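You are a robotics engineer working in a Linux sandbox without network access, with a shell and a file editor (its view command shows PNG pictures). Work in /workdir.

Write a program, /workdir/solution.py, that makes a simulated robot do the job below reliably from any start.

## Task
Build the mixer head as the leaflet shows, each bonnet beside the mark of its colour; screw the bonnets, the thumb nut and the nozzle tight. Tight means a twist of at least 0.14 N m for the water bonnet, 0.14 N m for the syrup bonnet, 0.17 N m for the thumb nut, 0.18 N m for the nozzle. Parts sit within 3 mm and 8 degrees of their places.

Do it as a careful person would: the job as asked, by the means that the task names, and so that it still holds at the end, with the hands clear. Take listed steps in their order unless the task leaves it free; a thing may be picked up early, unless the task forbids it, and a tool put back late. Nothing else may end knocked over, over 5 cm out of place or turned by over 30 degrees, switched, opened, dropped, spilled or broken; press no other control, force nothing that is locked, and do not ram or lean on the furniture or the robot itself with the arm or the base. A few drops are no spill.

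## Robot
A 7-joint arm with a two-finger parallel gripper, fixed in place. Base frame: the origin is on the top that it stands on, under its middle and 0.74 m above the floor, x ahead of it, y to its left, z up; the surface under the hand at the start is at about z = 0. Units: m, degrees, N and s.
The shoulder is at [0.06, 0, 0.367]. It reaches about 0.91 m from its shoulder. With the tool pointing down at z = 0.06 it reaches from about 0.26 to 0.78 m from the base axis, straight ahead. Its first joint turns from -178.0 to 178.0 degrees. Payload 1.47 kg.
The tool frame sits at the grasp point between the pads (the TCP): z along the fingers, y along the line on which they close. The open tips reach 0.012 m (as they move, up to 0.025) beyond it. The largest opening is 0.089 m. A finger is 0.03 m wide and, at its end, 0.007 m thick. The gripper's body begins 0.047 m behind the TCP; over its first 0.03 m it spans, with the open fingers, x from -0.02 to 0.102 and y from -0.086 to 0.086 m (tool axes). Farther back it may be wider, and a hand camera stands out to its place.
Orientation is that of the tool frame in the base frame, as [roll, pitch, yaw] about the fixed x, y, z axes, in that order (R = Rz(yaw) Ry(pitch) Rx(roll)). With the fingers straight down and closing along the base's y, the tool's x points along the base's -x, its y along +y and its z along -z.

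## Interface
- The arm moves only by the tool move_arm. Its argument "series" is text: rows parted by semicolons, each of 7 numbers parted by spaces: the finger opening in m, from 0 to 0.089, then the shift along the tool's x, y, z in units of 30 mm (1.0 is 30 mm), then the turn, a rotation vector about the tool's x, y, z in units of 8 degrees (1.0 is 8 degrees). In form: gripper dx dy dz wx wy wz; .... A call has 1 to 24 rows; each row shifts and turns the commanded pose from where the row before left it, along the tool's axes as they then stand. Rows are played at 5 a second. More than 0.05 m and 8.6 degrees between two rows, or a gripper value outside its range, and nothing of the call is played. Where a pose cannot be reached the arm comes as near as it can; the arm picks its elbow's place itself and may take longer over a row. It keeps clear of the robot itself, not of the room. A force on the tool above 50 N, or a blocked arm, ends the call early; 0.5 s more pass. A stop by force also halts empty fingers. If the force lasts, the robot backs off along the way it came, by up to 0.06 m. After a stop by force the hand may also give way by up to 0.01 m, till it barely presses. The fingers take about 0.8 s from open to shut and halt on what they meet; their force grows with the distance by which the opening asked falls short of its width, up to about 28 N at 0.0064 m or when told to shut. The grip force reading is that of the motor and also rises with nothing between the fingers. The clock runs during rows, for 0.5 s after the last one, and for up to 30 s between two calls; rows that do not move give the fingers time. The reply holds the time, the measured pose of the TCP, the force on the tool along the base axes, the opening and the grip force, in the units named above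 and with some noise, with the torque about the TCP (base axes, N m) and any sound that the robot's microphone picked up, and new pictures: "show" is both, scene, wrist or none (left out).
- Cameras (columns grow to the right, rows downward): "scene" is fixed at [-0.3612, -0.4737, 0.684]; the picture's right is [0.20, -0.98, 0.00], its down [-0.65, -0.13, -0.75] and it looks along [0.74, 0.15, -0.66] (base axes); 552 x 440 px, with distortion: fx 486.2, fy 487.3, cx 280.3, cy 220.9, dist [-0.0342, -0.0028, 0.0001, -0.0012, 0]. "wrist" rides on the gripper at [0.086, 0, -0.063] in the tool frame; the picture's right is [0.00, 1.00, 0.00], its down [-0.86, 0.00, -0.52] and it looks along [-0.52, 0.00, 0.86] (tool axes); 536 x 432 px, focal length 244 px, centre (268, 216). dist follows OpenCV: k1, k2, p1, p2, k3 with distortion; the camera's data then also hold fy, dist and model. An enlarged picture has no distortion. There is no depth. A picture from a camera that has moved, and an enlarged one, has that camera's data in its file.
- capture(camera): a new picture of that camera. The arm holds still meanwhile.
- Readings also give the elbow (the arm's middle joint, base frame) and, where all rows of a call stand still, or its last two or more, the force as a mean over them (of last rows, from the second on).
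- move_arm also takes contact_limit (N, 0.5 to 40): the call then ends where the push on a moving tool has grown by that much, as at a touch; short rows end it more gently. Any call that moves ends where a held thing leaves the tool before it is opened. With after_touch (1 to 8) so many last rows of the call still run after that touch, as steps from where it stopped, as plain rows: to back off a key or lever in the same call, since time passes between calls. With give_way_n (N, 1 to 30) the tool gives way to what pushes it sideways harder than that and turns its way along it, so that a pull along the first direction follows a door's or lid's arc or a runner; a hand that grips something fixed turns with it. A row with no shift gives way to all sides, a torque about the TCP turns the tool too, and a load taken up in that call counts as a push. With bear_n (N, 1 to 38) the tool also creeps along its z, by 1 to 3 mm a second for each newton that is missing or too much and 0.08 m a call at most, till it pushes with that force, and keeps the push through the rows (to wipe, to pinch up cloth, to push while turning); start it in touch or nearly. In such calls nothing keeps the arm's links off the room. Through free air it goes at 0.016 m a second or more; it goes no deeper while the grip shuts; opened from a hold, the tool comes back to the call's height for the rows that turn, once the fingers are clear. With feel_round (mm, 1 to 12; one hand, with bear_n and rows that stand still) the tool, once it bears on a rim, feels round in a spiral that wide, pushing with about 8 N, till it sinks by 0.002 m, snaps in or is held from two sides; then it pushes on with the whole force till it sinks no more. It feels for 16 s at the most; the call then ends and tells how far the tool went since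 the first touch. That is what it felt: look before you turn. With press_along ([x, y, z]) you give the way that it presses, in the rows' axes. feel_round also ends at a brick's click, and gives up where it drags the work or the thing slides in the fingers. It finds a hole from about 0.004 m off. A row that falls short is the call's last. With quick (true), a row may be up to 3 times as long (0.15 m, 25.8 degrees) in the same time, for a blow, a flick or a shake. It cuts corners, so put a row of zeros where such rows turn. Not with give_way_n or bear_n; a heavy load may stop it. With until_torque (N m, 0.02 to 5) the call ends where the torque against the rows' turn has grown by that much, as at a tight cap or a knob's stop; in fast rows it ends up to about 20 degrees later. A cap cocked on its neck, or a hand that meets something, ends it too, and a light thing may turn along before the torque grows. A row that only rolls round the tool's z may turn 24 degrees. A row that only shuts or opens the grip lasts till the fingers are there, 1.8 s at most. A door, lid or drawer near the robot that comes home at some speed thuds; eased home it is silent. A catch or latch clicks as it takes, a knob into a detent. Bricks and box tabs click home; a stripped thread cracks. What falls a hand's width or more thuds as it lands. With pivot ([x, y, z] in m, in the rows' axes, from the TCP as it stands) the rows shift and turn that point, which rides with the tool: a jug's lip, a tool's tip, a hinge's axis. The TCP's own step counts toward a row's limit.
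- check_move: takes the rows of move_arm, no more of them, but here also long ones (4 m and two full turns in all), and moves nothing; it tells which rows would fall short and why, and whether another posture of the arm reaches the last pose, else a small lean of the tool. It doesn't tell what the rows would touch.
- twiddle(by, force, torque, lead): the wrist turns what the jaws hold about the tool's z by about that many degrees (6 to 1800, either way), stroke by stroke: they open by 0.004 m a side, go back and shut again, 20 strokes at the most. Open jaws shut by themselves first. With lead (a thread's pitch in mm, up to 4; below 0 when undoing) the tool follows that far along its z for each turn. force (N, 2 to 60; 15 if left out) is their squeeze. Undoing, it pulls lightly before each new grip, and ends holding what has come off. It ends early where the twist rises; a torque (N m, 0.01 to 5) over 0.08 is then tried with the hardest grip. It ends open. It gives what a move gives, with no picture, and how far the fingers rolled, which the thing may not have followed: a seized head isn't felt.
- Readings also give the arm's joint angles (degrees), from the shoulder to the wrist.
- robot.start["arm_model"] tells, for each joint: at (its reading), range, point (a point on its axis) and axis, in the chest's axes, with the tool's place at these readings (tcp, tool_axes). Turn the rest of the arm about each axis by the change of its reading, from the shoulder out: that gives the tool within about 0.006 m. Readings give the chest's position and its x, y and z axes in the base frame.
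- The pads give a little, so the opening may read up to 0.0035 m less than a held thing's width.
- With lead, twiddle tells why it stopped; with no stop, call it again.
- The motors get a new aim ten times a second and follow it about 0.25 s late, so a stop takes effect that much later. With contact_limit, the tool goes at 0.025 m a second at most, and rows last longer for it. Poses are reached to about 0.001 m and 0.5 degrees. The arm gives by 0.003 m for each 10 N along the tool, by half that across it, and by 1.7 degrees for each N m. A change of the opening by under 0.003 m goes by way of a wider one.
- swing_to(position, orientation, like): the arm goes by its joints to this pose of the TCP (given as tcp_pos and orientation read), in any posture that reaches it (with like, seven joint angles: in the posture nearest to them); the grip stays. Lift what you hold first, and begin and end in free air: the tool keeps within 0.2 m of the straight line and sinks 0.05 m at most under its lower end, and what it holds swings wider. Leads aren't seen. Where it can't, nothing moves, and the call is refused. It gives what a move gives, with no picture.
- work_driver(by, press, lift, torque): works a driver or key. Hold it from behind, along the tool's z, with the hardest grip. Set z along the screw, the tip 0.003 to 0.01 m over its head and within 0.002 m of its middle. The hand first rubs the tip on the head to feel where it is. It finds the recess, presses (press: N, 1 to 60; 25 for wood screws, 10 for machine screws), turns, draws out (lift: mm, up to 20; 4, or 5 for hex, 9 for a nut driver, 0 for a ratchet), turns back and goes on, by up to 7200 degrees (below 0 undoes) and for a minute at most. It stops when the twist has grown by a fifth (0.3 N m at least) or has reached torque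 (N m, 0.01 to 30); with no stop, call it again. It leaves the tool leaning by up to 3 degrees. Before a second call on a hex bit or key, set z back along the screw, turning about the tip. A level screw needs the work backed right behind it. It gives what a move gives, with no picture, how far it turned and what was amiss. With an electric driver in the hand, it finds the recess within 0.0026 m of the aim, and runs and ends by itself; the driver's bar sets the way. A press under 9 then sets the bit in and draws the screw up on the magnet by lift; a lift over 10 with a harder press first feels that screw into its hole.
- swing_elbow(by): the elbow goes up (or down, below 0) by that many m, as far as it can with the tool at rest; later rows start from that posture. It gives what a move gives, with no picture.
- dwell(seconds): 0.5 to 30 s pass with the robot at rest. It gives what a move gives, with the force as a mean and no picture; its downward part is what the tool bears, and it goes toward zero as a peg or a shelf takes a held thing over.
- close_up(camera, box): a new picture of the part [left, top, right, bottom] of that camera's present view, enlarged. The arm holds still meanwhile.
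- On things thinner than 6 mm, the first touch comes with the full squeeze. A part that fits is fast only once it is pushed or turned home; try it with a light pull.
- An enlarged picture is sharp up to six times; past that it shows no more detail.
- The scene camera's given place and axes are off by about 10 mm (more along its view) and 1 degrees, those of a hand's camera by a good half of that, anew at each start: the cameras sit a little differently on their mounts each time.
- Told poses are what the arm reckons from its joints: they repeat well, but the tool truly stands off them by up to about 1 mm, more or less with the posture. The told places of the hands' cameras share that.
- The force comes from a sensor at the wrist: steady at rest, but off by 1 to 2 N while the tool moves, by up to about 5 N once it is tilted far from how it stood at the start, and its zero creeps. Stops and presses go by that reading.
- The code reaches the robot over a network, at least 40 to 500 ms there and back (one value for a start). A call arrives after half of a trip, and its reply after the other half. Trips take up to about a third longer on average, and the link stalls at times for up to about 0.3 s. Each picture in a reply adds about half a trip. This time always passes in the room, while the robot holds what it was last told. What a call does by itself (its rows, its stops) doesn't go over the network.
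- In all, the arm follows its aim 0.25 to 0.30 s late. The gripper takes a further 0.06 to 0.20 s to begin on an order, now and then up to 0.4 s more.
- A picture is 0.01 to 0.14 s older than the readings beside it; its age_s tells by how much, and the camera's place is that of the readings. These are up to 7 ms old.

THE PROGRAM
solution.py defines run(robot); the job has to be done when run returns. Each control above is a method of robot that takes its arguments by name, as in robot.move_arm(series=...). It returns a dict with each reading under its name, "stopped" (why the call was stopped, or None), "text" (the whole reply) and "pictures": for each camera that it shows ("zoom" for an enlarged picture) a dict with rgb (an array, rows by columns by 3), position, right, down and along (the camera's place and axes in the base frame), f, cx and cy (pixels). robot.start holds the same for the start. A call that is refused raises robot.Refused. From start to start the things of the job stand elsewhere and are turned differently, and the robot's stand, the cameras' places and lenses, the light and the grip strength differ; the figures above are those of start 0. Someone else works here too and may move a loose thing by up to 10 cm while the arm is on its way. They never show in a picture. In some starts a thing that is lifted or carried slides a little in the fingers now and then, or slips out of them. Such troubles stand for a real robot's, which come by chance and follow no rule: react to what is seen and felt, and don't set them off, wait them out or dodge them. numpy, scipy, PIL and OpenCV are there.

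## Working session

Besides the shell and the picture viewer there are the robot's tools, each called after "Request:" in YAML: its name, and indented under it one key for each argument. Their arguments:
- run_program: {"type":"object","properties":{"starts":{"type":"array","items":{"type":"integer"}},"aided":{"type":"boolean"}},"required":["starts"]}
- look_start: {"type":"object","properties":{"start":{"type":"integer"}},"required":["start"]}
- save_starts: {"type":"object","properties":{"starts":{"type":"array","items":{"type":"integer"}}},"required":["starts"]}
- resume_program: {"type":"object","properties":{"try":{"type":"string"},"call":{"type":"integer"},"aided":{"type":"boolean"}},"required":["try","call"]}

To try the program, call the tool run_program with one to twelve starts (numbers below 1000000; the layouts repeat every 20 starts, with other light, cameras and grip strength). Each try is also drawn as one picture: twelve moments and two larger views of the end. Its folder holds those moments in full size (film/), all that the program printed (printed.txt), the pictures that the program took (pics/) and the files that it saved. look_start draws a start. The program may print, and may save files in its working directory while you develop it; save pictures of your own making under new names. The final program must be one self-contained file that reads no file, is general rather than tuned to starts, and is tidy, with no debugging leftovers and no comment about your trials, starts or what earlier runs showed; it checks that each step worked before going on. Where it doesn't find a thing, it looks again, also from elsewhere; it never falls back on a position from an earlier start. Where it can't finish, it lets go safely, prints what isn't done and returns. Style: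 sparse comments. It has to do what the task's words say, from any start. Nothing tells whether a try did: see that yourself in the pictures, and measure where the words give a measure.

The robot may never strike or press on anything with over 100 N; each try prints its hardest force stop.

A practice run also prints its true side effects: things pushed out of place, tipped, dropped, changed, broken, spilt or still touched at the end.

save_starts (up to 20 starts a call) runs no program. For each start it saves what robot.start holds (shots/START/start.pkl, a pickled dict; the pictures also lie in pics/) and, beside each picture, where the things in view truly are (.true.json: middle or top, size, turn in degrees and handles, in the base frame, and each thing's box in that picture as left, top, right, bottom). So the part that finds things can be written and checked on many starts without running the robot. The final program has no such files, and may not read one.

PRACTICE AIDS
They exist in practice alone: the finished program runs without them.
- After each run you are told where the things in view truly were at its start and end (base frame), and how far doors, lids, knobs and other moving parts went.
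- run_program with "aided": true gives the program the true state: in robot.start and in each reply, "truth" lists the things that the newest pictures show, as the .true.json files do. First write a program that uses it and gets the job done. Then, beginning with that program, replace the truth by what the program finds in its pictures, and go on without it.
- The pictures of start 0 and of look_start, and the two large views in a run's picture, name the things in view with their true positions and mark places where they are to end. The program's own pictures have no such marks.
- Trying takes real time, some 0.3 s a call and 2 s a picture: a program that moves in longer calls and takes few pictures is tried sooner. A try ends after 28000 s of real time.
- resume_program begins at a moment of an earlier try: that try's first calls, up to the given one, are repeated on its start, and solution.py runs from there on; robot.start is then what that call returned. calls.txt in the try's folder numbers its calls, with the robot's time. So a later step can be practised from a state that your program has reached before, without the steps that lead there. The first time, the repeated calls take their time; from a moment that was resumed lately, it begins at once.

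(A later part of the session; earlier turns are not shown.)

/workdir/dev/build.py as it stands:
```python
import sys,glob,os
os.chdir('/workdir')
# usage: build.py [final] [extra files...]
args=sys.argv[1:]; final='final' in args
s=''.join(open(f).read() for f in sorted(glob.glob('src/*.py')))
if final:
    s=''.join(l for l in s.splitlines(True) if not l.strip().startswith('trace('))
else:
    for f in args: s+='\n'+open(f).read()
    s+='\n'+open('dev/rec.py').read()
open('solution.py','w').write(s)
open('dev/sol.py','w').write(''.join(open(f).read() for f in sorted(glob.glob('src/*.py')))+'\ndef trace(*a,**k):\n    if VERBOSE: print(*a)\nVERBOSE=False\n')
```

```bash
cd /workdir && python3 dev/build.py final && python3 -m py_compile solution.py && wc solution.py && sed -n 1,330p solution.py
```

```text
  2092  13469 105149 solution.py
"""Builds the mixer head: finds the parts, stands them up where needed, fits them and screws them tight."""
import itertools

import cv2
import numpy as np
from scipy.spatial.transform import Rotation

MM = 0.001
UP = np.array([0.0, 0.0, 1.0])


class Trouble(Exception):
    """A step did not work; it may be tried again."""


class Lacking(Exception):
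    """A part cannot be found anywhere."""


def unit(v):
    return v / (np.linalg.norm(v, axis=-1, keepdims=True) + 1e-12)


def cross(a, b):
    i, j = [1, 2, 0], [2, 0, 1]
    return a[..., i] * b[..., j] - a[..., j] * b[..., i]


def frame(R=np.eye(3), p=(0, 0, 0)):
    R, p = np.asarray(R, float), np.asarray(p, float)
    T = np.zeros(np.broadcast_shapes(R.shape[:-2], p.shape[:-1]) + (4, 4))
    T[..., :3, :3], T[..., :3, 3], T[..., 3, 3] = R, p, 1
    return T


def turn(vector):
    return Rotation.from_rotvec(vector).as_matrix()


def about(axis, degrees):
    return turn(np.radians(np.asarray(degrees, float))[..., None] * np.eye(3)["xyz".index(axis)])


def flat(x, y, yaw=0.0, z=0.0):
    return frame(about("z", yaw), (x, y, z))


def moved(T, shift):
    return frame(p=shift) @ T


def apply(T, points):
    return points @ np.swapaxes(T[..., :3, :3], -1, -2) + (T[..., None, :3, 3] if T.ndim > 2 else T[:3, 3])


def inverse(T):
    return np.linalg.inv(T)


def gap(a, b):
    return np.linalg.norm(a[..., :3, 3] - b[..., :3, 3], axis=-1)


def heading(v):
    return np.degrees(np.arctan2(v[..., 1], v[..., 0]))


def angle(a, b):
    return np.degrees(np.arccos(np.clip((unit(a) * unit(b)).sum(-1), -1, 1)))


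def swing_onto(a, b):
    """The smallest rotation that takes direction a to direction b."""
    normal = cross(a, b)
    if np.linalg.norm(normal) < 1e-9:
        normal = cross(a, np.eye(3)[np.argmin(np.abs(a))])
    return turn(unit(normal) * np.radians(angle(a, b)))


def grid(*axes):
    return np.stack(np.meshgrid(*axes, indexing="ij"), -1).reshape(-1, len(axes)).astype(float)


def span(low, high, step):
    return np.linspace(low, high, int(round((high - low) / step)) + 1)


# ---------------------------------------------------------------- kinematics

SHOULDER = np.array([0.06, 0.0, 0.367])
LINKS = np.array([[0, 0, 0], [0, 0, 0.293], [0.0525, 0, 0], [-0.0775, 0, 0.3425], [0, 0, 0],
                  [-0.076, 0, 0.097], [0, 0, 0.1498]])
JOINT_LOW = np.array([-150, -100, -170, 24, -120, -85, -163])
JOINT_HIGH = np.array([150, 110, 170, 174, 120, 165, 163])
DOWN = about("y", 180)


def forward(joints):
    """Tool poses and the places of the joints for rows of joint angles."""
    q = np.radians(np.atleast_2d(joints))
    R, p, places = np.tile(np.eye(3), (len(q), 1, 1)), np.tile(SHOULDER, (len(q), 1)), []
    for i, link in enumerate(LINKS):
        c, s = np.cos(q[:, i, None]), np.sin(q[:, i, None])
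        a, b = (2, 0) if i % 2 else (0, 1)
        R[:, :, a], R[:, :, b] = c * R[:, :, a] + s * R[:, :, b], c * R[:, :, b] - s * R[:, :, a]
        places.append(p)
        p = p + R @ link
    return frame(R * [-1, -1, 1], p), np.stack(places, 1)


def posture(poses):
    """Elbow-up joint angles for tool poses, and whether they reach them."""
    def swept(a, b, normal):
        return np.arctan2((cross(a, b) * normal).sum(1), (a * b).sum(1))

    T = poses.reshape(-1, 4, 4)
    z = T[:, :3, 2]
    heel = T[:, :3, 3] - SHOULDER - (LINKS[5, 2] + LINKS[6, 2]) * z
    upper, fore = np.hypot(LINKS[2, 0], LINKS[1, 2]), np.hypot(LINKS[3, 0], LINKS[3, 2])
    kink, crook = np.arctan2(LINKS[2, 0], LINKS[1, 2]), np.arctan2(-LINKS[3, 0], LINKS[3, 2])
    y6 = unit(cross(UP, T[:, :3, 3] - SHOULDER))
    for _ in range(16):
        wrist = heel - LINKS[5, 0] * unit(cross(y6, z))
        q1, out = np.arctan2(wrist[:, 1], wrist[:, 0]), np.hypot(wrist[:, 0], wrist[:, 1])
        bend = np.arccos(np.clip(((wrist ** 2).sum(1) - upper ** 2 - fore ** 2) / (2 * upper * fore), -1, 1))
        q2 = np.arctan2(out, wrist[:, 2]) - np.arctan2(fore * np.sin(bend), upper + fore * np.cos(bend)) - kink
        q4 = bend + kink + crook
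        y4 = np.stack([-np.sin(q1), np.cos(q1), 0 * q1], 1)
        z5 = np.sin(q2 + q4)[:, None] * cross(y4, UP) + np.cos(q2 + q4)[:, None] * UP
        hinge = cross(z5, z)
        hinge *= np.where((hinge * y4).sum(1) < 0, -1, 1)[:, None]
        y6 = unit(y6 + unit(hinge + 1e-4 * y4))
    q = np.degrees(np.stack([q1, q2, 0 * q1, q4, swept(y4, y6, z5), swept(z5, z, y6), swept(y6, -T[:, :3, 1], z)], 1))
    miss = np.linalg.norm(forward(q)[0][:, :3, 3] - T[:, :3, 3], axis=1)
    return q, (miss < 3 * MM) & ((q > JOINT_LOW) & (q < JOINT_HIGH)).all(1)


def between(start, finish):
    """The postures along a swing."""
    return np.linspace(start, finish, int(np.abs(finish - start).max() / 2) + 3)


# ---------------------------------------------------------------- shapes of the hand and of obstacles

FULL_OPEN = 0.089


def tip_depth(opening):
    """How far the finger tips stand beyond the TCP; they travel on an arc."""
    return -0.03004 + np.sqrt(0.055 ** 2 - (opening / 2 - 0.009) ** 2)


def hand_balls(opening):
    """The hand as rows of x, y, z and radius in the tool frame."""
    half, tip = opening / 2 / MM, tip_depth(opening) / MM
    rim = [(x, 0) for x in span(-11, 11, 4.4)] + [(s * 13.9, -1.2) for s in (-1, 1)]
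    rim += [(s * 15, -z) for s in (-1, 1) for z in (4, 9, 15, 22, 30, 39)]
    finger = [(x, half + y, tip + z, 0) for x, z in rim for y in (0, 7)]
    finger += [(x, half, tip, 0) for x in span(-8.8, 8.8, 4.4)] + [(x, half, tip - z, 0) for x in (-15, 15) for z in (6.5, 12)]
    finger += [(x, half + 8.5, tip - z, 4.5) for x in (-3.5, 3.5) for z in (12, 19, 26, 33)]
    finger += [(x, half + 11, tip - 46, 9) for x in (-6, 6)]
    finger = np.vstack([finger, np.linspace((0, half + 25, tip - 55, 11.5), (0, 46 + 0.72 * half, -43 - 0.45 * half, 11.5), 3)])
    palm = [(0, y, -67, 22) for y in (-32, -11, 11, 32)] + [(0, y, -100, 33) for y in (-20, 20)]
    palm += [(0, 0, -140, 46), (-42, 0, -90, 21), (-42, 0, -110, 21), (92, 0, -74, 23), (70, 0, -92, 11), (52, 0, -106, 11)]
    return np.vstack([finger, finger * [1, -1, 1, 1], palm]) * MM


def arm_balls(joints):
    """Middles of balls, 5.5 cm in radius, along the arm from the elbow on."""
    T, at = forward(joints)
    knee = at[:, 6] - LINKS[5, 2] * T[:, :3, 2]
    chain = [(at[:, 3], at[:, 4], 7), (at[:, 4], knee, 2), (knee, at[:, 6], 3)]
    elbow, wrist = 0.035 * about("z", np.atleast_2d(joints)[:, 0])[:, :, 1], unit(cross(T[:, :3, 2], knee - at[:, 4]))
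    sides = [(at[:, 3], elbow), (at[:, 4], 0.055 * wrist), (0.82 * at[:, 4] + 0.18 * at[:, 3], 0.04 * wrist)]
    return np.stack([a + (b - a) * i / n for a, b, n in chain for i in range(n)] + [at[:, 6], knee - 0.03 * T[:, :3, 2]]
                    + [middle + sign * aside for middle, aside in sides for sign in (-1, 1)], 1)


class Solid:
    """A box, or a cylinder along its z when given two half sizes."""

    def __init__(self, pose, half):
        self.pose, self.half = pose, np.asarray(half, float)
        self.top = pose[2, 3] + np.abs(pose[2, :3]) @ self.half[[0, -2, -1]]

    def corners(self, margin):
        ends = grid((-1, 1), (-1, 1), (-1, 1)) if len(self.half) == 3 else np.vstack([ring(0, 0, z, 1.03, 12)[:, :3] for z in (-1, 1)])
        return apply(self.pose, ends * (self.half[[0, -2, -1]] + margin))

    def distance(self, points):
        x, y, z = np.abs(self.pose[:3, :3].T @ (points.reshape(-1, 3) - self.pose[:3, 3]).T)
        x, y = (np.sqrt(x * x + y * y) - self.half[0], -1.0) if len(self.half) == 2 else (x - self.half[0], y - self.half[1])
        z = z - self.half[-1]
        outside = np.sqrt(np.maximum(x, 0) ** 2 + np.maximum(y, 0) ** 2 + np.maximum(z, 0) ** 2)
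        return (outside + np.minimum(np.maximum(np.maximum(x, y), z), 0)).reshape(points.shape[:-1])


def block(T, x, y, z):
    """A box between limits in mm in the frame T."""
    limits = np.array([x, y, z]) * MM
    return Solid(T @ frame(p=limits.mean(1)), np.diff(limits)[:, 0] / 2)


def drum(T, x, y, radius, low, high):
    return Solid(T @ frame(p=np.array([x, y, (low + high) / 2]) * MM), np.array([radius, (high - low) / 2]) * MM)


def finger_solids(tool, opening):
    half, tip = opening / 2 / MM, tip_depth(opening) / MM
    pieces = ((15, 0.5, 7, 40, 0), (9, 6, 14, 46, 7), (15, 1, 45, 75, 36))
    return [block(tool, (-x, x), sorted((s * (half + a), s * (half + b))), (tip - c, tip - d))
            for s in (-1, 1) for x, a, b, c, d in pieces]


def clearance(points, radii, solids, limit=0.03):
    """For each row of balls, its least distance from the solids, counted up to the limit."""
    least, radii = np.full(len(points), limit), np.broadcast_to(radii, points.shape[1])
    if not len(points):
        return least
    low, high, balls = points.min(0), points.max(0), np.swapaxes(points, 0, 1)
    middles, spread = (low + high) / 2, np.linalg.norm(high - low, axis=1) / 2 + radii
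    for solid in solids:
        near = low[:, 2] - radii < solid.top + limit
        if near.any():
            near &= solid.distance(middles) < spread + limit
        if near.any():
            least = np.minimum(least, (solid.distance(balls[near]) - radii[near, None]).min(0))
    return least


STAND = [block(np.eye(4), (-135, 150), (-160, 210), (66, 103)), drum(np.eye(4), 0, 0, 105, 0, 70),
         drum(np.eye(4), 60, 0, 70, 100, 430), drum(np.eye(4), -90, 140, 45, 100, 1200)]


# ---------------------------------------------------------------- the arm

class Arm:
    def __init__(self, robot):
        self.robot, self.state, self.grip = robot, robot.start, FULL_OPEN
        self.aim = self.pose

    @property
    def pose(self):
        R = Rotation.from_euler("xyz", self.state["orientation"], degrees=True).as_matrix()
        return frame(R, self.state["tcp_pos"])

    @property
    def joints(self):
        return np.array(self.state["joint angles"], float)

    @property
    def opening(self):
        return self.state["opening"]

    def call(self, name, **arguments):
        try:
            self.state = getattr(self.robot, name)(**arguments)
        except self.robot.Refused as refusal:
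            raise Trouble(f"{name} was refused: {refusal}")
        self.aim = self.pose
        return self.state["stopped"]

    def arrived(self, goal):
        """Rows go on from the commanded pose, which the arm misses a little; tells why it stopped, if it did."""
        stopped = self.state["stopped"]
        if "measured" not in (stopped or "") and np.abs(goal - self.pose)[:3, :3].max() < 0.02 and gap(goal, self.pose) < 2.5 * MM:
            self.aim = goal
        return stopped

    def rows(self, start, goal, step=0.04):
        shift = goal[:3, 3] - start[:3, 3]
        spin = Rotation.from_matrix(start[:3, :3].T @ goal[:3, :3]).as_rotvec()
        n = int(max(1, np.ceil(np.linalg.norm(shift) / step), np.ceil(np.degrees(np.linalg.norm(spin)) / 8)))
        return [[self.grip, *((start[:3, :3] @ turn(spin * i / n)).T @ shift / n / 0.03), *(np.degrees(spin) / n / 8)]
                for i in range(n)]

    def still(self, count=1):
        return [[self.grip, 0, 0, 0, 0, 0, 0]] * count

    def play(self, rows, **options):
        for i in range(0, len(rows), 24):
            series = ";".join(" ".join(f"{value:.5f}" for value in row) for row in rows[i:i + 24])
            if self.call("move_arm", series=series, **options):
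                break
        return self.state["stopped"]

    def line(self, *goals, step=0.04, **options):
        """Straight moves through the goals; tells why they were stopped, if they were."""
        starts = (self.aim,) + goals
        stopped = self.play([row for a, b in zip(starts, goals) for row in self.rows(a, b, step)], **options)
        way = unit((goals[-1] - starts[-2])[:3, 3]) * bool(stopped)
        return self.arrived(moved(goals[-1], way * ((self.pose - goals[-1])[:3, 3] @ way)))

    def swing(self, joints, goal=None, splits=3):
        """Goes by the joints, in halves where the arm finds no way at once."""
        goal = forward(joints)[0][0] if goal is None else goal
        angles = Rotation.from_matrix(goal[:3, :3]).as_euler("xyz", degrees=True)
        try:
            self.call("swing_to", position=goal[:3, 3].tolist(), orientation=angles.tolist(), like=joints.tolist())
        except Trouble:
            if not splits:
                raise
            return self.swing((self.joints + joints) / 2, None, splits - 1) or self.swing(joints, goal, splits - 1)
        return self.arrived(goal)

        self.grip = float(np.clip(opening, 0, FULL_OPEN))
        self.line(self.aim)

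    def roll(self, degrees):
        count = int(abs(degrees) / 24) + 1
        return self.play([[self.grip, 0, 0, 0, 0, 0, degrees / count / 8]] * count)

    def ease(self, goal, limit=5):
        """Goes to the goal, slowly at the end, and stops at a touch; gives how far short it ended."""
        back = self.aim[:3, 3] - goal[:3, 3]
        if np.linalg.norm(back) < 8 * MM or not self.line(moved(goal, 6 * MM * unit(back)), step=0.005, contact_limit=limit):
            self.line(goal, step=0.0015, contact_limit=limit)
        return gap(self.pose, goal)


# ---------------------------------------------------------------- pictures and edge fitting

def camera_pose(picture):
    axes = np.array([picture["right"], picture["down"], picture["along"]]).T
    return frame(Rotation.from_matrix(axes).as_matrix(), picture["position"])


def nudge(change):
    return frame(turn(change[3:]), change[:3])
```

```bash
cd /workdir && cat > dev/lint.py <<'EOF'
import ast,re,collections,symtable,builtins
s=open('/workdir/solution.py').read()
t=ast.parse(s)
words=collections.Counter(re.findall(r'[A-Za-z_]\w*',s))
for n in ast.walk(t):
    if isinstance(n,(ast.FunctionDef,ast.ClassDef)) and words[n.name]<2 and n.name not in('run','__init__'): print('unused def',n.name,n.lineno)
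for n in t.body:
    if isinstance(n,ast.Assign):
        for x in ast.walk(n):
            if isinstance(x,ast.Name) and isinstance(x.ctx,ast.Store) and words[x.id]<2: print('unused const',x.id,n.lineno)
    if isinstance(n,(ast.Import,ast.ImportFrom)):
        for a in n.names:
            if words[a.asname or a.name]<2: print('unused import',a.name)
for f in ast.walk(t):
    if isinstance(f,ast.FunctionDef):
        st={x.id:x.lineno for x in ast.walk(f) if isinstance(x,ast.Name) and isinstance(x.ctx,ast.Store)}
        ld={x.id for x in ast.walk(f) if isinstance(x,ast.Name) and isinstance(x.ctx,ast.Load)}
        for k,l in st.items():
            if k not in ld and k!='_': print('unused var',k,f.name,l)
        for a in f.args.args:
            if a.arg not in ld and a.arg!='self': print('unused arg',a.arg,f.name,f.lineno)
        for h in ast.walk(f):
            if isinstance(h,ast.ExceptHandler) and h.name and h.name not in {x.id for x in ast.walk(h) if isinstance(x,ast.Name)}: print('unused exc',h.name,f.name,h.lineno)
sa={x.attr:x.lineno for x in ast.walk(t) if isinstance(x,ast.Attribute) and isinstance(x.ctx,ast.Store)}
la={x.attr for x in ast.walk(t) if isinstance(x,ast.Attribute) and isinstance(x.ctx,ast.Load)}
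for k,l in sa.items():
    if k not in la: print('unused attr',k,l)
top=symtable.symtable(s,'s','exec'); g={x.get_name() for x in top.get_symbols() if x.is_assigned() or x.is_imported() or x.is_namespace()}
def walk(tb):
    for x in tb.get_symbols():
        if x.is_global() and x.get_name() not in g and not hasattr(builtins,x.get_name()): print('undefined',x.get_name(),tb.get_name())
    for c in tb.get_children(): walk(c)
walk(top)
print('trace' in s,'truth' in s,'open(' in s, max(len(l) for l in s.splitlines()))
for i,l in enumerate(s.splitlines(),1):
    if '#' in l and '-----' not in l: print(i,l.strip())
EOF
python3 dev/lint.py; grep -n "print(" solution.py
```

```text
unused var count blobs 474
unused var spots find_labels 491
unused arg eye curves 621
unused arg pose outline 662
unused arg eye outline 662
unused arg pose outline 676
unused arg eye outline 676
unused var thing park 1852
False False False 146
2064:                print(f"At the {seat.kind.name}: {trouble}")
2077:                print("While clearing up:", trouble)
2088:        print("Stopped:", trouble)
2092:    print("Not done: " + ", ".join(undone) if undone else "The mixer head is built and tight.")
```

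```bash
cd /workdir && cat src/j_job.py
```

```text
# ---------------------------------------------------------------- handling the parts

STROKE = 220


class Handler(Planner):
    def __init__(self, robot):
        super().__init__(robot)
        self.exit = None

    def withdraw(self):
        """Goes back along the way by which the hand came down; lets go of a part that is stuck."""
        if self.exit is not None:
            hover, way = self.exit
            goal = moved(self.arm.pose, way * max((hover - self.arm.pose[:3, 3]) @ way, 0))
            stopped = self.arm.line(goal, step=0.005, contact_limit=15)
            if stopped and self.holds():
                self.let_go()
            self.exit = None
            self.heed(stopped)

    def dip(self, goal, way):
        """Eases down to the goal and notes the way back; gives how far short it ended."""
        self.exit = goal[:3, 3] + way, unit(way)
        return self.arm.ease(goal)

    def holds(self):
        return self.held is not None and self.arm.opening > 0.4 * self.held.hold.width

    def pinch(self, thing, tool):
        """Shuts the fingers on a part; a little higher where they meet what it rests on."""
        for lift in (0.8, 1.6, 2.4, 3.2):
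            self.arm.set_grip(thing.hold.width - 0.01)
            excess = (self.arm.opening - thing.hold.width) / MM
            trace("shut", excess, (self.arm.pose - tool)[:3, 3] / MM, np.array(self.arm.state["wrist_force"]))
            if -2.5 < excess < 1.5:
                return
            self.arm.set_grip(thing.hold.width + 2 * GAP)
            if excess < 0:
                break
            self.heed(self.arm.line(moved(tool, lift * MM * UP)))
        raise Trouble(f"the fingers did not close on the {thing.kind.name} as they should")

    def take(self, thing, stop):
        arm, kind, shape, thing.hold = self.arm, thing.kind, thing.kind.shape, stop.hold
        arm.set_grip(stop.hold.width + 2 * GAP)
        self.travel(moved(stop.tool, stop.way))
        self.spoilt.append(stop.tool)
        view = self.shoot(self.around(thing.middle, kind.size + 0.016))
        cues = self.close_cues(thing, [view])
        near, far = (climb(kind, cues, stop.part, np.eye(3), (reach, reach, 0), (0, 0, 0)) for reach in (1, 6))
        score, part = near if near[0] > 0.8 * far[0] else far
        if kind is not SPRING:
            part = fit_pose(shape, part, [view], cues[0].screen, np.eye(3), (2, 2, 0.01, 0.01, 0.01, 0.05))
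        trace("hover", kind.name, score, (part - stop.part)[:3, 3] / MM, kind=kind.name, pose=part)
        if score < 0.6 * needed(kind) or gap(part, stop.part) > 4 * MM:
            raise Trouble(f"the {kind.name} is not where it was")
        tool = part @ inverse(stop.part) @ stop.tool
        self.heed(arm.line(moved(tool, 0.9 * stop.way)))
        if self.dip(tool, stop.way) > 3 * MM:
            raise Trouble(f"the hand met something on its way to the {kind.name}")
        self.pinch(thing, tool)
        self.spoilt.pop()
        held = inverse(arm.pose) @ part
        squared = held[:3, 0] if kind is YOKE else held[:3, 2]
        R = swing_onto(squared, squared * ([0, 1, 0] if stop.hold.endwise else [1, 0, 1])) @ held[:3, :3]
        thing.in_hand = frame(R, apply(held, shape.middle) * [1, 0, 1] - R @ shape.middle)
        self.held, arm.grip = thing, 0.0
        self.withdraw()
        self.check_hold(fresh=True)

    def check_hold(self, fresh=False):
        """Measures how the part sits between the fingers; gives the view, and whether the part has slid.

        One view does not tell a level shift from an upright one: a small one in a fresh grip counts as level."""
        thing, kind, shape = self.held, self.held.kind, self.held.kind.shape
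        if not self.holds():
            raise Trouble(f"the {kind.name} has left the fingers")
        thing.pose = self.arm.pose @ thing.in_hand
        view = self.shoot(np.vstack([self.around(point, 0.014) for point in apply(thing.pose, shape.hull)]))
        cues, expected, level = [Cues(view, thing.middle, FINE)], view.tool @ thing.in_hand, unit(cross(view.tool[:3, 1], UP))
        axes = np.stack([level, view.tool[:3, 1], cross(level, view.tool[:3, 1])], 1)
        band = apply(expected, thing.hold.band)
        pivot = band[np.linalg.norm(band - apply(view.tool, UP * (tip_depth(thing.hold.width) - 8 * MM)), axis=1).argmin()]
        near, _ = climb(kind, cues, expected, axes, (0.4, 0.5, 0), (0, 0, 0), (1, 1, 0.5))
        far, pose = slipped(kind, cues, expected, axes, pivot)
        slid = far > 1.1 * near + 0.03
        slack = (0.5, 0.7, 2, 0.01, 2, 0.01) if slid else (1, 0.7, 0.01, 0.01, 0.01, 0.01) if fresh else (0.01, 0.7, 1, 0.01, 0.01, 0.01)
        pose = pose if slid else expected
        if kind is not SPRING:
            pose = fit_pose(shape, pose, [view], [], axes, slack)
        trace("hold", kind.name, near, far, "SLID" * int(slid), (apply(pose, shape.middle) - apply(expected, shape.middle)) @ axes / MM, angle(pose[:3, 2], expected[:3, 2]), "open", self.arm.opening / MM, kind=kind.name, pose=pose, expected=expected)
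        thing.in_hand, thing.pose = inverse(view.tool) @ pose, pose
        return view, slid

    def stop_at(self, targets, rise=0, lifts=(0, 2, 4, 6)):
        """The best stop for the held part at one of the targets, or a little above; or None."""
        for lift in lifts:
            raised = [moved(target, lift * MM * UP) for target in targets]
            stop = self.stops(self.held, raised, inverse(self.held.in_hand)[None], rise and rise - lift * MM)[1](0)
            if stop:
                return stop
        return None

    def carry(self, targets, rise=0):
        """Brings the held part over one of the targets; gives the stop and a view of the part, or None."""
        for _ in range(3):
            stop = targets and self.stop_at(targets, rise)
            if not stop:
                break
            self.travel(moved(stop.tool, stop.way))
            view, slid = self.check_hold()
            if not slid:
                return stop, view
        return None

    def aligned(self, target):
        """The hand's pose, turned as little as may be, that puts the held part at the target."""
        part = self.arm.pose @ self.held.in_hand
        R = swing_onto(part[:3, 2], target[:3, 2]) @ part[:3, :3]
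        if self.held.kind is YOKE:
            R = about("z", (heading(target[:3, 0]) - heading(R[:, 0]) + 90) % 180 - 90) @ R
        return frame(R, target[:3, 3]) @ inverse(self.held.in_hand)

    def let_go(self):
        thing = self.held
        thing.pose, self.held = self.arm.pose @ thing.in_hand, None
        self.arm.set_grip(thing.hold.width + 2 * GAP)
        self.withdraw()

    def parking(self):
        """Places on the bench for the part as it is held; standing if that can be."""
        thing, kind = self.held, self.held.kind
        spots = self.free_spots(thing)
        for turns, lift in ((None, 0), (kind.rests()[::3], 0), (kind.rests()[::3], 0.01), (kind.rests()[::3], 0.02)):
            for spot in spots:
                targets = self.resting(thing, spot, True) if turns is None else [
                    frame(R, spot + UP * (kind.depth(R) + lift) - R @ kind.shape.middle) for R in turns]
                if self.stop_at(targets, lifts=(0, 3)):
                    return targets
        return []

    def lower(self):
        """Lowers what the hand holds till it touches, and lets go."""
        if self.holds():
            pose = self.arm.pose
            self.dip(moved(pose, -UP * (self.lowest(pose) + 2 * MM)), UP * pose[2, 3])
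            self.let_go()

    def unload(self):
        """Puts the held part on a free place as it hangs from the upright hand."""
        for spot in self.free_spots(self.held):
            tools = frame(about("z", span(0, 345, 15)) @ DOWN, spot + 0.12 * UP)
            joints, reached = posture(tools)
            if reached.any():
                room = self.room(moved(tools[reached], -0.085 * UP), self.balls(), joints=joints[reached])
                self.travel(tools[reached][room.argmax()])
                return self.lower()
        raise Trouble(f"there is no room to put the {self.held.kind.name} down")

    def park(self, targets=None):
        """Puts the held part down on the bench."""
        thing = self.held
        carried = self.carry(targets or []) or self.carry(self.parking())
        if not carried:
            return self.unload()
        stop = carried[0]
        goal = moved(self.aligned(stop.part), -MM * UP)
        self.heed(self.arm.line(moved(goal, 0.9 * stop.way)))
        short = self.dip(goal, stop.way)
        trace("parked", thing.kind.name, short / MM, kind=thing.kind.name, pose=stop.part)
        if short > 6 * MM:
            self.crowded.append(stop.part[:3, 3])
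            raise Trouble("the place on the bench is not free")
        self.let_go()

    def foot(self, seat):
        """The height of the held part's foot over the body, in mm."""
        return (inverse(seat.body) @ self.arm.pose @ self.held.in_hand)[2, 3] / MM

    def view_of(self, seat):
        return self.shoot(self.around(seat.pose((DECK + seat.entry) / 2)[:3, 3], 0.075))

    def look_at_body(self, seat, views):
        """Measures the body anew from where the hand is now."""
        solids = [solid for thing in self.things for solid in thing.solids()]
        body = fit_pose(VALVE, self.body, views, solids, np.eye(3), (1, 1, 0.7, 0.01, 0.01, 0.15))
        trace("body", (apply(body, UP * 0.05) - apply(self.body, UP * 0.05)) / MM, kind="body", pose=body)
        seat.body = body if gap(body, self.body) < 3 * MM else self.body

    def sink(self, seat, goal, depth):
        """Lowers the held part into its seat; where it lands on a rim, lifts it a little and tries the likeliest
        other place. Tells whether it is in, or so far in that it will drop home."""
        arm, spots = self.arm, grid(span(-3, 3, 0.25), span(-3, 3, 0.25), [0])
        fits = np.exp(-(np.linalg.norm(spots - spots[:, None], axis=2) / 0.75) ** 4)
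        odds, shift, lifted = (1 + (spots ** 2).sum(1) / 1.5) ** -2.5, np.zeros(3), []
        for tries in range(11):
            arm.line(*lifted, moved(goal, shift * MM), step=0.0015, contact_limit=8 if tries else 5)
            foot, place = self.foot(seat), (arm.pose - goal)[:3, 3] / MM
            trace("peck" if tries else "sunk", foot, "of", depth, shift[:2], place[:2], np.array(arm.state["wrist_force"]))
            guided = foot < min(seat.entry - 4, depth + 9)
            if not self.holds() or foot < depth + 2.2 or guided and tries >= 7:
                break
            odds = odds * (1 - 0.85 * fits[np.linalg.norm(spots - place, axis=1).argmin()])
            last, shift = shift, spots[(fits @ odds).argmax()] + 0.6 * (shift - place) * [1, 1, 0]
            lifted = [moved(goal, (across + UP * (place[2] + 1.4)) * MM) for across in (last, shift)]
        return self.holds() and (guided or foot < depth + 2.2)

    def insert(self, seat):
        """Sets the held part into its seat and lets go; tells whether the grip allowed that."""
        arm, thing = self.arm, self.held
        targets, rise = self.seating(seat)
        carried = self.carry(targets, rise)
        if not carried:
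            return False
        stop, view = carried
        depth = seat.rest + seat.drop + (stop.part - targets[0])[2, 3] / MM
        self.look_at_body(seat, [view, self.view_of(seat)])
        self.heed(arm.line(self.aligned(seat.pose(seat.entry + 6)), step=0.008))
        seat.thing, goal = thing, self.aligned(seat.pose(depth - (depth < seat.rest + 0.5)))
        self.exit = goal[:3, 3] + UP * max(0.06, rise + 0.01), UP
        if not self.sink(seat, goal, depth):
            raise Trouble(f"the {thing.kind.name} would not go in")
        self.let_go()
        return True

    def height_at(self, seat, views):
        """How high the part's foot is on its seat, in mm; infinite where it is askew or does not show."""
        thing, kind = seat.thing, seat.kind
        self.look_at_body(seat, views)
        cues = self.close_cues(thing, views)
        steps = grid(span(-0.5, 0.5, 0.25), span(-0.5, 0.5, 0.25), [0]) * MM
        poses = [seat.pose(height) for height in np.arange(seat.home - 4, seat.entry + 4)]
        score, pose = best_pose(kind, cues, [(T[:3, :3], apply(T, kind.shape.middle) + steps) for T in poses])
        askew, leaning = climb(kind, cues, pose, np.eye(3), (4, 4, 4), (12, 12, 0), (1, 0.5))
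        if askew > 1.2 * score + 0.05:
            pose = leaning
        trace("seated", kind.name, score, askew, apply(inverse(seat.pose(0)), pose[:3, 3]) / MM, angle(pose[:3, 2], UP), kind=kind.name, pose=pose)
        if max(score, askew) < 0.6 * needed(kind):
            return np.inf
        thing.pose, foot = pose, apply(inverse(seat.pose(0)), pose[:3, 3]) / MM
        return foot[2] if np.hypot(*foot[:2]) < 2.5 and angle(pose[:3, 2], UP) < 6 else np.inf

    def sits(self, seat, height, play, here=True):
        """Whether the part is on its seat no higher than that, seen from here or else from two sides."""
        thing = seat.thing
        thing.pose = seat.pose(height)
        if here and self.height_at(seat, [self.view_of(seat)]) < height + play:
            return True
        thing.pose = seat.pose(height)
        return self.height_at(seat, self.close_views(thing)) < height + play

    def spin(self, seat, degrees, torque):
        """Turns a part on its thread stroke by stroke; tells whether the twist stopped it."""
        arm, thread, width, way = self.arm, seat.thread, seat.kind.holds[0].width, np.sign(degrees)
        foot = np.clip(seat.thing.pose[2, 3] / MM, seat.home, thread.start)
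        tools = seat.pose(thread.tips) @ frame(about("z", span(0, 355, 5)) @ DOWN, UP * tip_depth(width))
        tool = tools[np.abs(posture(tools)[0][:, 6] + way * STROKE / 2).argmin()]
        rise = UP * (seat.kind.shape.height + 0.015 - thread.tips * MM)
        arm.set_grip(width + 2 * GAP)
        self.travel(moved(tool, foot * MM * UP + rise))
        self.look_at_body(seat, [self.view_of(seat)])
        tool[:2, 3] = seat.pose(0)[:2, 3]
        wound, stopped = arm.joints[6], None
        for _ in range(int(abs(degrees) / STROKE) + 1):
            if self.dip(moved(tool, foot * MM * UP), rise + 0.03 * UP) > 3 * MM:
                raise Trouble(f"the hand met something at the {seat.kind.name}")
            stopped = arm.call("twiddle", by=way * STROKE, lead=way * thread.pitch, torque=torque)
            trace("twiddle", arm.state.get("fingers rolled"), "z", (arm.pose - tool)[2, 3] / MM, arm.joints, arm.opening / MM)
            arm.set_grip(width + 0.008)
            if stopped:
                break
            foot = np.clip(foot - way * STROKE / 360 * thread.pitch, seat.home, thread.start)
            back = wound - arm.joints[6]
            self.heed(arm.roll(back + (heading(arm.pose[:3, 0]) - heading(tool[:3, 0]) - back + 180) % 360 - 180))
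        self.withdraw()
        return bool(stopped) and "twist" in stopped

    def tighten(self, seat):
        thread = seat.thread
        length = 360 * (thread.start - seat.home) / thread.pitch
        stopped = self.spin(seat, length + 720, 1.6 * thread.torque)
        home = self.sits(seat, seat.home, 2.2)
        if home and not stopped:
            stopped = self.spin(seat, 360, 1.25 * thread.torque)
        if stopped and not home:
            self.spin(seat, -length, 3 * thread.torque)
        seat.done = stopped and home
        if not seat.done:
            seat.thing.fitted = False
            raise Trouble(f"the {seat.kind.name} did not come tight")


# ---------------------------------------------------------------- the job

class Builder(Handler):
    def fetch(self, seat):
        """Takes a part for the seat; stands it up first, or moves a neighbour aside, where no grip serves."""
        things = [thing for thing in self.loose() if thing.kind is seat.kind]
        if not things:
            self.hunt([seat.kind])
            if not any(thing.kind is seat.kind for thing in self.loose()):
                raise Lacking(f"no {seat.kind.name} was found")
            return
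        thing = min(things, key=lambda thing: thing.failures + gap(thing.pose, seat.pose(0)))
        if not self.look_over(thing):
            return
        if thing.faint and thing.failures > 1:
            return self.forget(thing)
        thing.failures += 1
        (stop, targets), place = self.plan(thing, seat), thing.middle
        near = [other for other in self.loose() if other is not thing and other.moves < 2 and np.linalg.norm(other.middle - place) < 0.13]
        for other in sorted(near, key=lambda other: np.linalg.norm(other.middle - place))[:3]:
            if stop is None and other in self.things and self.look_over(other):
                (stop, targets), thing = self.plan(other, None), other
        if stop is None:
            raise Trouble(f"no grip was found for the {seat.kind.name}")
        self.take(thing, stop)
        thing.failures = 0
        if targets:
            self.park(targets)
            thing.moves += 1

    def look_over(self, thing):
        """Measures a part and checks on its neighbours; tells whether it is still there."""
        place, absent = thing.middle, self.missing()
        if self.inspect(thing):
            self.review([self.shoot(self.around(thing.middle, 0.16))])
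        self.hunt([kind for kind in self.missing() if kind not in absent], place)
        return thing in self.things

    def advance(self, seat):
        """Brings a step one stage nearer to its end."""
        if self.held:
            thing = self.held
            thing.failures += 1
            if thing.kind is not seat.kind or thing.failures > 2 or not self.insert(seat):
                seat.thing = None
                return self.park()
            thing.fitted = self.sits(seat, seat.rest, 5.5 if seat.thread else 3)
        elif seat.thing and not seat.thing.fitted:
            seat.thing.fitted = self.sits(seat, seat.rest, 5.5 if seat.thread else 3, here=False)
        elif seat.thing:
            return self.tighten(seat)
        else:
            return self.fetch(seat)
        if seat.thing.fitted:
            seat.done = seat.thread is None
        else:
            thing, seat.thing = seat.thing, None
            self.look_over(thing)

    def recover(self, seat):
        """After a mishap: clears the hand, and finds a part that has slipped out."""
        self.arm.play(self.arm.still(2))
        lost = self.held if self.held and not self.holds() else None
        if lost:
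            lost.pose, self.held = self.arm.pose @ lost.in_hand, None
        self.withdraw()
        if self.held:
            self.check_hold()
        if lost:
            self.arm.set_grip(FULL_OPEN)
            over = lost.kind is seat.kind and np.linalg.norm((lost.middle - seat.pose(0)[:3, 3])[:2]) < 0.015
            seat.thing = lost if over else None
            if not over:
                self.things.remove(lost)
                self.hunt([lost.kind], lost.middle * [1, 1, 0])

    def fill(self, seat):
        """Does one step of the leaflet; tells whether that worked."""
        seat.body, mishap = self.body, False
        for _ in range(24):
            try:
                if mishap:
                    mishap = False
                    self.recover(seat)
                self.advance(seat)
            except (Trouble, ValueError) as trouble:
                print(f"At the {seat.kind.name}: {trouble}")
                trace("TROUBLE", seat.kind.name, trouble, repr(trouble)[:12])
                mishap = True
            if seat.done:
                break
        return seat.done

    def stand_clear(self):
        """Puts down what the hand may still hold, and lifts it clear."""
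        for action in (self.withdraw, lambda: self.holds() and self.park(), self.withdraw, self.lower,
                       lambda: self.travel(self.sight(self.body[:3, 3], 0.36, 15))):
            try:
                action()
            except Trouble as trouble:
                print("While clearing up:", trouble)


def run(robot):
    builder, steps = Builder(robot), seats()
    try:
        builder.explore()
        for seat in steps:
            trace("=====", seat.kind.name)
            if not builder.fill(seat):
                break
    except (Trouble, Lacking) as trouble:
        print("Stopped:", trouble)
    if builder.body is not None:
        builder.stand_clear()
    undone = [seat.kind.name for seat in steps if not seat.done]
    print("Not done: " + ", ".join(undone) if undone else "The mixer head is built and tight.")
```

```bash
cd /workdir && sed -n 330,700p solution.py
```

```text
    return frame(turn(change[3:]), change[:3])


class Lens:
    """A pinhole camera at a pose."""

    def __init__(self, pose, f, middle, size):
        self.pose, self.f, self.middle, self.size = pose, f, np.array(middle, float), np.array(size)

    @property
    def eye(self):
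        return self.pose[:3, 3]

    def project(self, points):
        p = (points - self.eye) @ self.pose[:3, :3]
        return self.middle + self.f * p[..., :2] / np.maximum(p[..., 2:], 1e-3)

    def normals(self, points, tangents):
        pixels = self.project(points)
        along = unit(self.project(points + 1e-5 * tangents) - pixels)
        return pixels, along[:, ::-1] * [1, -1]

    def inside(self, pixels, border=3):
        return ((pixels >= border) & (pixels < self.size - border)).all(-1)

    def onto(self, pixels, height):
        """Where the pixels' rays meet a level plane."""
        rays = (pixels - self.middle) / self.f @ self.pose[:3, :2].T + self.pose[:3, 2]
        return self.eye + rays * (height - self.eye[2]) / np.minimum(rays[..., 2:], -1e-3)

    def pixel(self, point):
        """The size of a pixel at a point."""
        return ((point - self.eye) @ self.pose[:3, 2]) / self.f


def sample(image, pixels):
    uv = np.asarray(pixels, np.float32).reshape(-1, 2)
    padded = np.zeros((-(-len(uv) // 1024) * 1024, 2), np.float32)
    padded[:len(uv)] = uv
    values = cv2.remap(image, padded.reshape(-1, 1024, 2), None, cv2.INTER_LINEAR, borderMode=cv2.BORDER_REPLICATE)
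    return values.reshape(len(padded), -1)[:len(uv)].reshape(np.shape(pixels)[:-1] + image.shape[2:])


class View(Lens):
    def __init__(self, picture, mount=np.eye(4), hand=()):
        self.rgb, self.told, self.hand = picture["rgb"], camera_pose(picture), hand
        super().__init__(self.told @ mount, picture["f"], (picture["cx"], picture["cy"]), self.rgb.shape[1::-1])
        self.image = cv2.GaussianBlur(self.rgb.astype(np.float32), (0, 0), 0.8)

    def contrast(self, pixels, normals, reach):
        """The colour step at each half pixel across the expected edges."""
        offsets = span(-reach - 1, reach + 1, 0.5)
        across = pixels[:, None] + offsets[:, None] * normals[:, None]
        colours = np.mean([sample(self.image, across + side * normals[:, None, ::-1] * [1, -1])
                           for side in (-1.5, 0, 1.5)], 0)
        return offsets[1:-1], np.linalg.norm(colours[:, 2:] - colours[:, :-2], axis=2)

    def edges(self, points, tangents, reach):
        """The nearest clear edge for each outline point: its pixel, its normal and a weight."""
        pixels, normals = self.normals(points, tangents)
        offsets, step = self.contrast(pixels, normals, reach)
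        peak = (step[:, 1:-1] >= step[:, 2:]) & (step[:, 1:-1] > step[:, :-2])
        merit = peak * np.sqrt(step[:, 1:-1]) * np.exp(-0.5 * (offsets[1:-1] / (0.6 * reach)) ** 2)
        i, j = np.arange(len(step)), merit.argmax(1) + 1
        before, top, after = step[i, j - 1], step[i, j], step[i, j + 1]
        offset = offsets[j] + 0.25 * np.clip((before - after) / (before - 2 * top + after - 1e-9), -1, 1)
        weight = np.clip((top - 2) / 8, 0, 1) * self.inside(pixels) * peak.any(1)
        return pixels + offset[:, None] * normals, normals, weight


def ring(x, y, z, radius, count=32):
    """Points and tangents round a level circle."""
    a = (np.arange(count) + 0.5) * 2 * np.pi / count
    return np.stack([x + radius * np.cos(a), y + radius * np.sin(a), z + 0 * a, -np.sin(a), np.cos(a), 0 * a], 1)


def stroke(a, b, step):
    a, b = np.array(a, float), np.array(b, float)
    count = int(np.linalg.norm(b - a) / step) + 1
    points = a + (np.arange(count)[:, None] + 0.7) / (count + 0.4) * (b - a)
    return np.hstack([points, np.tile(unit(b - a), (count, 1))])


def rectangle(x, y, z, half_x, half_y, step, corner=0):
    sides = [((x - half_x + corner, y + s * half_y, z), (x + half_x - corner, y + s * half_y, z)) for s in (-1, 1)]
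    sides += [((x + s * half_x, y - half_y + corner, z), (x + s * half_x, y + half_y - corner, z)) for s in (-1, 1)]
    return np.vstack([stroke(a, b, step) for a, b in sides])


def in_metres(*curves):
    return np.vstack(curves) * [MM, MM, MM, 1, 1, 1]


def placed(T, curve):
    return apply(T, curve[:, :3]), curve[:, 3:] @ T[:3, :3].T


def hidden(points, eye, solids):
    """Which points lie behind one of the solids."""
    covered = np.zeros(len(points), bool)
    rays, far = unit(eye - points), np.linalg.norm(eye - points, axis=1)
    for solid in solids:
        radius = np.linalg.norm(solid.half)
        mid = ((solid.pose[:3, 3] - points) * rays).sum(1)
        near = np.linalg.norm(points + mid[:, None] * rays - solid.pose[:3, 3], axis=1) < radius
        near = np.flatnonzero(near & (mid > -radius) & ~covered)
        if len(near):
            depth = np.clip(mid[near, None] + radius * np.linspace(-1, 1, 25), 2 * MM, far[near, None])
            covered[near] = solid.distance(points[near, None] + depth[..., None] * rays[near, None]).min(1) < -0.4 * MM
    return covered


def solve(residuals, x, scale, rounds=3):
    """Robust Gauss-Newton; residuals(x) gives the measured terms and the prior terms."""
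    measured, prior = residuals(x)
    base = np.r_[measured, prior]
    J = np.array([(np.concatenate(residuals(x + d)) - base) / 1e-6 for d in np.eye(len(x)) * 1e-6]).T
    step = np.zeros(len(x))
    for _ in range(rounds):
        weight = np.r_[1 / (1 + ((base + J @ step)[:len(measured)] / scale) ** 2), np.ones(len(prior))]
        step = -np.linalg.solve(J.T @ (J * weight[:, None]), J.T @ (base * weight))
    return x + step


# ---------------------------------------------------------------- the valve body (mm; x toward SYRUP, y toward the posts)

DECK, SOCKET_TOP, BOSS_TOP, POST_TOP, STUD_TOP = 40.0, 50.0, 52.0, 80.0, 90.0
LABEL = (66.0, 15.75, 19.95, 11.9)
SOCKET, BOSS, POST = (66.0, -20.0), (0.0, -24.0), (24.0, 40.0)
BODY_EDGES = in_metres(*[rectangle(s * LABEL[0], LABEL[1], DECK + 0.45, *LABEL[2:], 2.7) for s in (-1, 1)],
                       *[ring(s * SOCKET[0], SOCKET[1], SOCKET_TOP - 0.1, 9.5) for s in (-1, 1)],
                       ring(*BOSS, BOSS_TOP - 0.2, 7.9), ring(*BOSS, BOSS_TOP - 0.2, 20.75))
LABEL_MIDDLES = np.array([[-LABEL[0], LABEL[1], DECK], [LABEL[0], LABEL[1], DECK]]) * MM


def body_solids(T):
    return [block(T, (-92, 92), (-60, 60), (0, DECK)), block(T, (-103, 103), (-70, 70), (0, 6)),
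            block(T, (-127, 127), (-13, 13), (0, 9)), drum(T, *BOSS, 21, DECK, BOSS_TOP),
            drum(T, 0, POST[1], 3, DECK, STUD_TOP),
            *[drum(T, s * SOCKET[0], SOCKET[1], 12.5, DECK, SOCKET_TOP) for s in (-1, 1)],
            *[drum(T, s * POST[0], POST[1], 5, DECK, POST_TOP) for s in (-1, 1)]]


def blobs(mask, least):
    count, _, stats, middles = cv2.connectedComponentsWithStats(mask.astype(np.uint8))
    keep = np.flatnonzero(stats[:, 4] >= least)
    return middles[keep[keep > 0]], stats[keep[keep > 0]]


def find_labels(view):
    """The pixels of the blue and the red label with a plain deck round them, and the body's pose; or None."""
    r, g, b = np.moveaxis(view.image + 4, -1, 0)
    size = max(3, int(view.f / 120) | 1)
    found = [], []
    for strength in (1.0, 1.25, 1.6):
        masks = (b > 1.08 * strength * r) & (b > g), (r > 1.4 * strength * g) & (b > 0.7 * g)
        for spots, mask in zip(found, masks):
            middles, stats = blobs(cv2.morphologyEx(mask.astype(np.uint8), cv2.MORPH_CLOSE, np.ones((size, size))), 20)
            corners = [view.onto(middles + step, DECK * MM) for step in ((0, 0), (1, 0), (0, 1))]
            area = stats[:, 4] * np.abs(cross(corners[1] - corners[0], corners[2] - corners[0])[:, 2])
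            misfit = np.abs(np.log(area / (4 * LABEL[2] * LABEL[3] * MM * MM) + 1e-9))
            spots += [spot for spot in zip(middles, corners[0], misfit) if spot[2] < 0.7]
    plain = np.vstack([grid(span(-80, 80, 13), [-52], [DECK]), grid([-35, 35], span(-38, 12, 8), [DECK]),
                       grid([-78, -57, 57, 78], [40, 50], [DECK])]) * MM
    best, choice = 0.5, None
    for blue_pixel, blue, blue_misfit in found[0]:
        for red_pixel, red, red_misfit in found[1]:
            if abs(np.linalg.norm(red - blue) / MM - 2 * LABEL[0]) < 12:
                T = flat(*(red + blue)[:2] / 2, heading(red - blue)) @ flat(0, -LABEL[1] * MM)
                colours = sample(view.image, view.project(apply(T, plain))) + 4
                usual = np.median(colours, 0)
                merit = np.mean(np.abs(np.log(colours / usual)).max(1) < 0.15) * (usual[0] > usual[2] > 50)
                merit -= 0.2 * (blue_misfit + red_misfit)
                if merit > best:
                    best, choice = merit, (np.array([blue_pixel, red_pixel]), T)
    return choice


def fit_mount(views, labels, body):
    """The hand camera's true seat and the body's pose, from views of the body from several sides."""
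    def settle(x):
        for view in views:
            view.pose = view.told @ nudge(x[:6])
        return body @ flat(x[6], x[7], np.degrees(x[8]))

    def prior(x):
        return np.r_[x[:3] / 0.005, x[3:6] / 0.01]

    def by_labels(x):
        T = settle(x)
        return np.concatenate([(v.project(apply(T, LABEL_MIDDLES)) - u).ravel() for v, u in zip(views, labels)]), prior(x)

    def by_edges(x):
        points = apply(settle(x), BODY_EDGES[:, :3])
        return np.concatenate([((v.project(points) - u) * n).sum(1) * w for v, (u, n, w) in zip(views, seen)]), prior(x)

    x = np.zeros(9)
    for scale in (50, 5, 2):
        x = solve(by_labels, x, scale)
    for reach in (6, 4, 3, 2):
        T = settle(x)
        seen = [view.edges(*placed(T, BODY_EDGES), reach) for view in views]
        x = solve(by_edges, x, 0.2 * reach)
    misses = np.abs(by_edges(x)[0])
    return nudge(x[:6]), settle(x), np.median(misses[misses > 0])


# ---------------------------------------------------------------- the parts' shapes

BOARD, RAIL = 12.0, 20.0


class Shape:
    """What is common to the parts; a part's frame has its origin at the foot and z up as it is to be fitted."""

    marks = np.zeros((0, 6))

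    def seen(self, points, eye):
        rays = unit(eye - points)
        steps = np.r_[0.3 * MM, 0.8 * MM, np.arange(1.5 * MM, np.hypot(self.height, 2 * self.radius), 2 * MM)]
        return ~self.contains(points[:, None] + steps[:, None] * rays[:, None]).any(1)

    def outline(self, pose, eye, step, marked=False):
        """Points and tangents, in the part's frame, of the edges that show from the eye; step is their spacing."""
        eye = apply(inverse(pose), eye)
        curves = np.vstack([self.curves(eye, step), self.marks if marked else Shape.marks])
        return curves[self.seen(curves[:, :3], eye)]

    @property
    def middle(self):
        return UP * self.height / 2


class Round(Shape):
    """A turned part, from its outer and inner profile as heights and radii in mm; marks are lines on its surface."""

    def __init__(self, outer, inner=(), marks=()):
        self.marks = in_metres(Shape.marks, *marks)
        self.outer, self.inner = np.array(outer) * MM, np.array(inner).reshape(-1, 2) * MM
        self.height, self.radius = self.outer[-1, 0], self.outer[:, 1].max()
        self.spins = span(0, 345, 15)
        proud = (np.diff(self.outer[:, 1], prepend=0) >= 0) | (self.outer[:, 0] == self.height)
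        self.hull = np.vstack([ring(0, 0, z, r, 12)[:, :3] for z, r in self.outer[proud]])
        self.rings, self.drums = [], []
        for (z0, r0), (z1, r1) in zip(outer, outer[1:]):
            if z1 - z0 > 2:
                merged = self.drums and abs(self.drums[-1][0] - r0) < 1.5
                radius, low, _ = self.drums.pop() if merged else (0, max(0, z0 - 1.2), 0)
                self.drums.append((max(radius, r0, r1), low, min(outer[-1][0], z1 + (2 if z1 + 2 >= outer[-1][0] else 0.6))))
        for profile in (self.outer, self.inner):
            if len(profile):
                slopes = heading(np.vstack([[0, 1], np.abs(np.diff(profile, axis=0)), [0, 1]]))
                self.rings += [corner for corner, bend in zip(profile, np.diff(slopes)) if abs(bend) > 20]

    def solids(self, pose):
        return [drum(pose, 0, 0, *sizes) for sizes in self.drums]

    def contains(self, p):
        z, r = p[..., 2], np.hypot(p[..., 0], p[..., 1])
        bore = np.interp(z, *self.inner.T, left=-1, right=-1) if len(self.inner) else -1
        return (z > 2e-5) & (z < self.height - 2e-5) & (r < np.interp(z, *self.outer.T) - 5e-5) & (r > bore + 5e-5)

    def curves(self, eye, step):
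        curves = [ring(0, 0, z, r, int(2 * np.pi * r / step) + 4) for z, r in self.rings]
        for (z0, r0), (z1, r1) in zip(self.outer, self.outer[1:]):
            if z1 - z0 > 2 * MM:
                lean = (r0 + (r1 - r0) * (eye[2] - z0) / (z1 - z0)) / max(np.hypot(*eye[:2]), 1e-6)
                for side in (-1, 1) if abs(lean) < 1 else ():
                    way = about("z", heading(eye) + side * np.degrees(np.arccos(lean)))[:, 0]
                    curves.append(stroke(way * r0 + UP * z0, way * r1 + UP * z1, step))
        return np.vstack(curves)


class Plate(Shape):
    """A flat bar with holes along its x."""

    def __init__(self, half_x, half_y, thickness, holes):
        self.half, self.holes = np.array([half_x, half_y]) * MM, np.array(holes) * MM
        self.height, self.radius = thickness * MM, np.linalg.norm(self.half)
        self.spins = np.array([0.0, 180.0])
        self.hull = grid(np.linspace(-half_x, half_x, 7), (-half_y, half_y), (0, thickness)) * MM

    def solids(self, pose):
        return [Solid(pose @ frame(p=self.middle), (*self.half, self.height / 2))]

    def contains(self, p):
        inside = (np.abs(p[..., :2]) < self.half - 5e-5).all(-1) & (p[..., 2] > 2e-5) & (p[..., 2] < self.height - 2e-5)
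        for x, r in self.holes:
            inside &= np.hypot(p[..., 0] - x, p[..., 1]) > r + 5e-5
        return inside

    def curves(self, eye, step):
        curves = []
        for z in (0, self.height):
            curves += [ring(x, 0, z, r, int(2 * np.pi * r / step) + 4) for x, r in self.holes]
            curves.append(rectangle(0, 0, z, *self.half, step, 4 * MM))
        return np.vstack(curves)


class Valve(Shape):
    """The body's deck with its labels, sockets, boss and posts."""

    height, radius = 2 * DECK * MM, 15 * MM

    def __init__(self):
        socket = Round([(0, 12.5), (9.4, 12.5), (10, 11.9)], [(0, 9.4), (9.4, 9.4), (10, 10)])
        boss = Round([(0, 21), (11.4, 21), (12, 20.4)], [(0, 7.7), (11.4, 7.7), (12, 8.3)])
        post = Round([(0, 4.9), (38.5, 4.9), (40, 3.4)])
        self.pieces = [(boss, BOSS), (Round([(0, 2.95), (49, 2.95), (50, 2)]), (0, POST[1]))]
        self.pieces += [(piece, (s * x, y)) for s in (-1, 1) for piece, (x, y) in ((socket, SOCKET), (post, POST))]

    def outline(self, pose, eye, step):
        curves = [in_metres(rectangle(s * LABEL[0], LABEL[1], DECK + 0.45, *LABEL[2:], step / MM)) for s in (-1, 1)]
        for piece, place in self.pieces:
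            shift = np.array([*place, DECK]) * MM
            curve = piece.outline(pose @ frame(p=shift), eye, step)
            curves.append(curve[curve[:, 2] > MM] + np.r_[shift, 0, 0, 0])
        return np.vstack(curves)


class Board(Shape):
    """A parts board with its holes and rails, in mm."""

    height, radius = BOARD * MM, 30 * MM

    def __init__(self, half_x, half_y, holes, rails=()):
        self.half, self.holes, self.rails = (half_x, half_y), holes, rails

    def solids(self, pose):
        pieces = [(0, 0, *self.half, BOARD)] + [(x, y, a + 1.5, b, RAIL) for x, y, a, b in self.rails]
        return [block(pose, (x - a, x + a), (y - b, y + b), (0, top)) for x, y, a, b, top in pieces]

    def outline(self, pose, eye, step):
        return in_metres(rectangle(0, 0, BOARD - 0.3, *self.half, step / MM, 8),
                         *[ring(x, y, BOARD, r, int(6 * r * MM / step) + 4) for x, y, r in self.holes],
                         *[rectangle(x, y, RAIL - 0.3, a, b, step / MM) for x, y, a, b in self.rails])


class Leaflet(Shape):
    """The leaflet on its stand, from the middle of its lower edge."""

    height, radius, half, slope = 0.0, 60 * MM, (210, 0), 0.62

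    def solids(self, pose):
        return [block(pose, (-220, 220), (self.slope * z - 8, 200), (z, z + 20)) for z in range(0, 280, 20)]

    def outline(self, pose, eye, step):
        return in_metres(stroke((-210, 0, 1), (210, 0, 1), step / MM),
                         *[stroke((x, 0, 1), (x, 40 * self.slope, 41), step / MM) for x in (-210, 210)])


def showing(shape, pose, view, solids, step):
    """The part's outline as far as nothing hides it in the view."""
    curve = shape.outline(pose, view.eye, step)
    points = apply(pose, curve[:, :3])
    return curve[view.inside(view.project(points)) & ~hidden(points, view.eye, [*solids, *view.hand])]


def fit_pose(shape, pose, views, solids, axes, slack, reaches=(1.6, 1.0, 0.6, 0.35)):
    """Moves a part's pose onto the edges in the views; slack is its freedom along and about the axes (mm, degrees)."""
    pivot = frame(axes, apply(pose, shape.middle))
    slack = np.r_[np.array(slack[:3]) * MM, np.radians(slack[3:])]

    def posed(x):
        return pivot @ nudge(x) @ inverse(pivot) @ pose

    def residuals(x):
        T = posed(x)
        return np.concatenate([((view.project(apply(T, points)) - pixels) * normals).sum(1) * weights
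                               for view, points, pixels, normals, weights in seen]), x / slack
```

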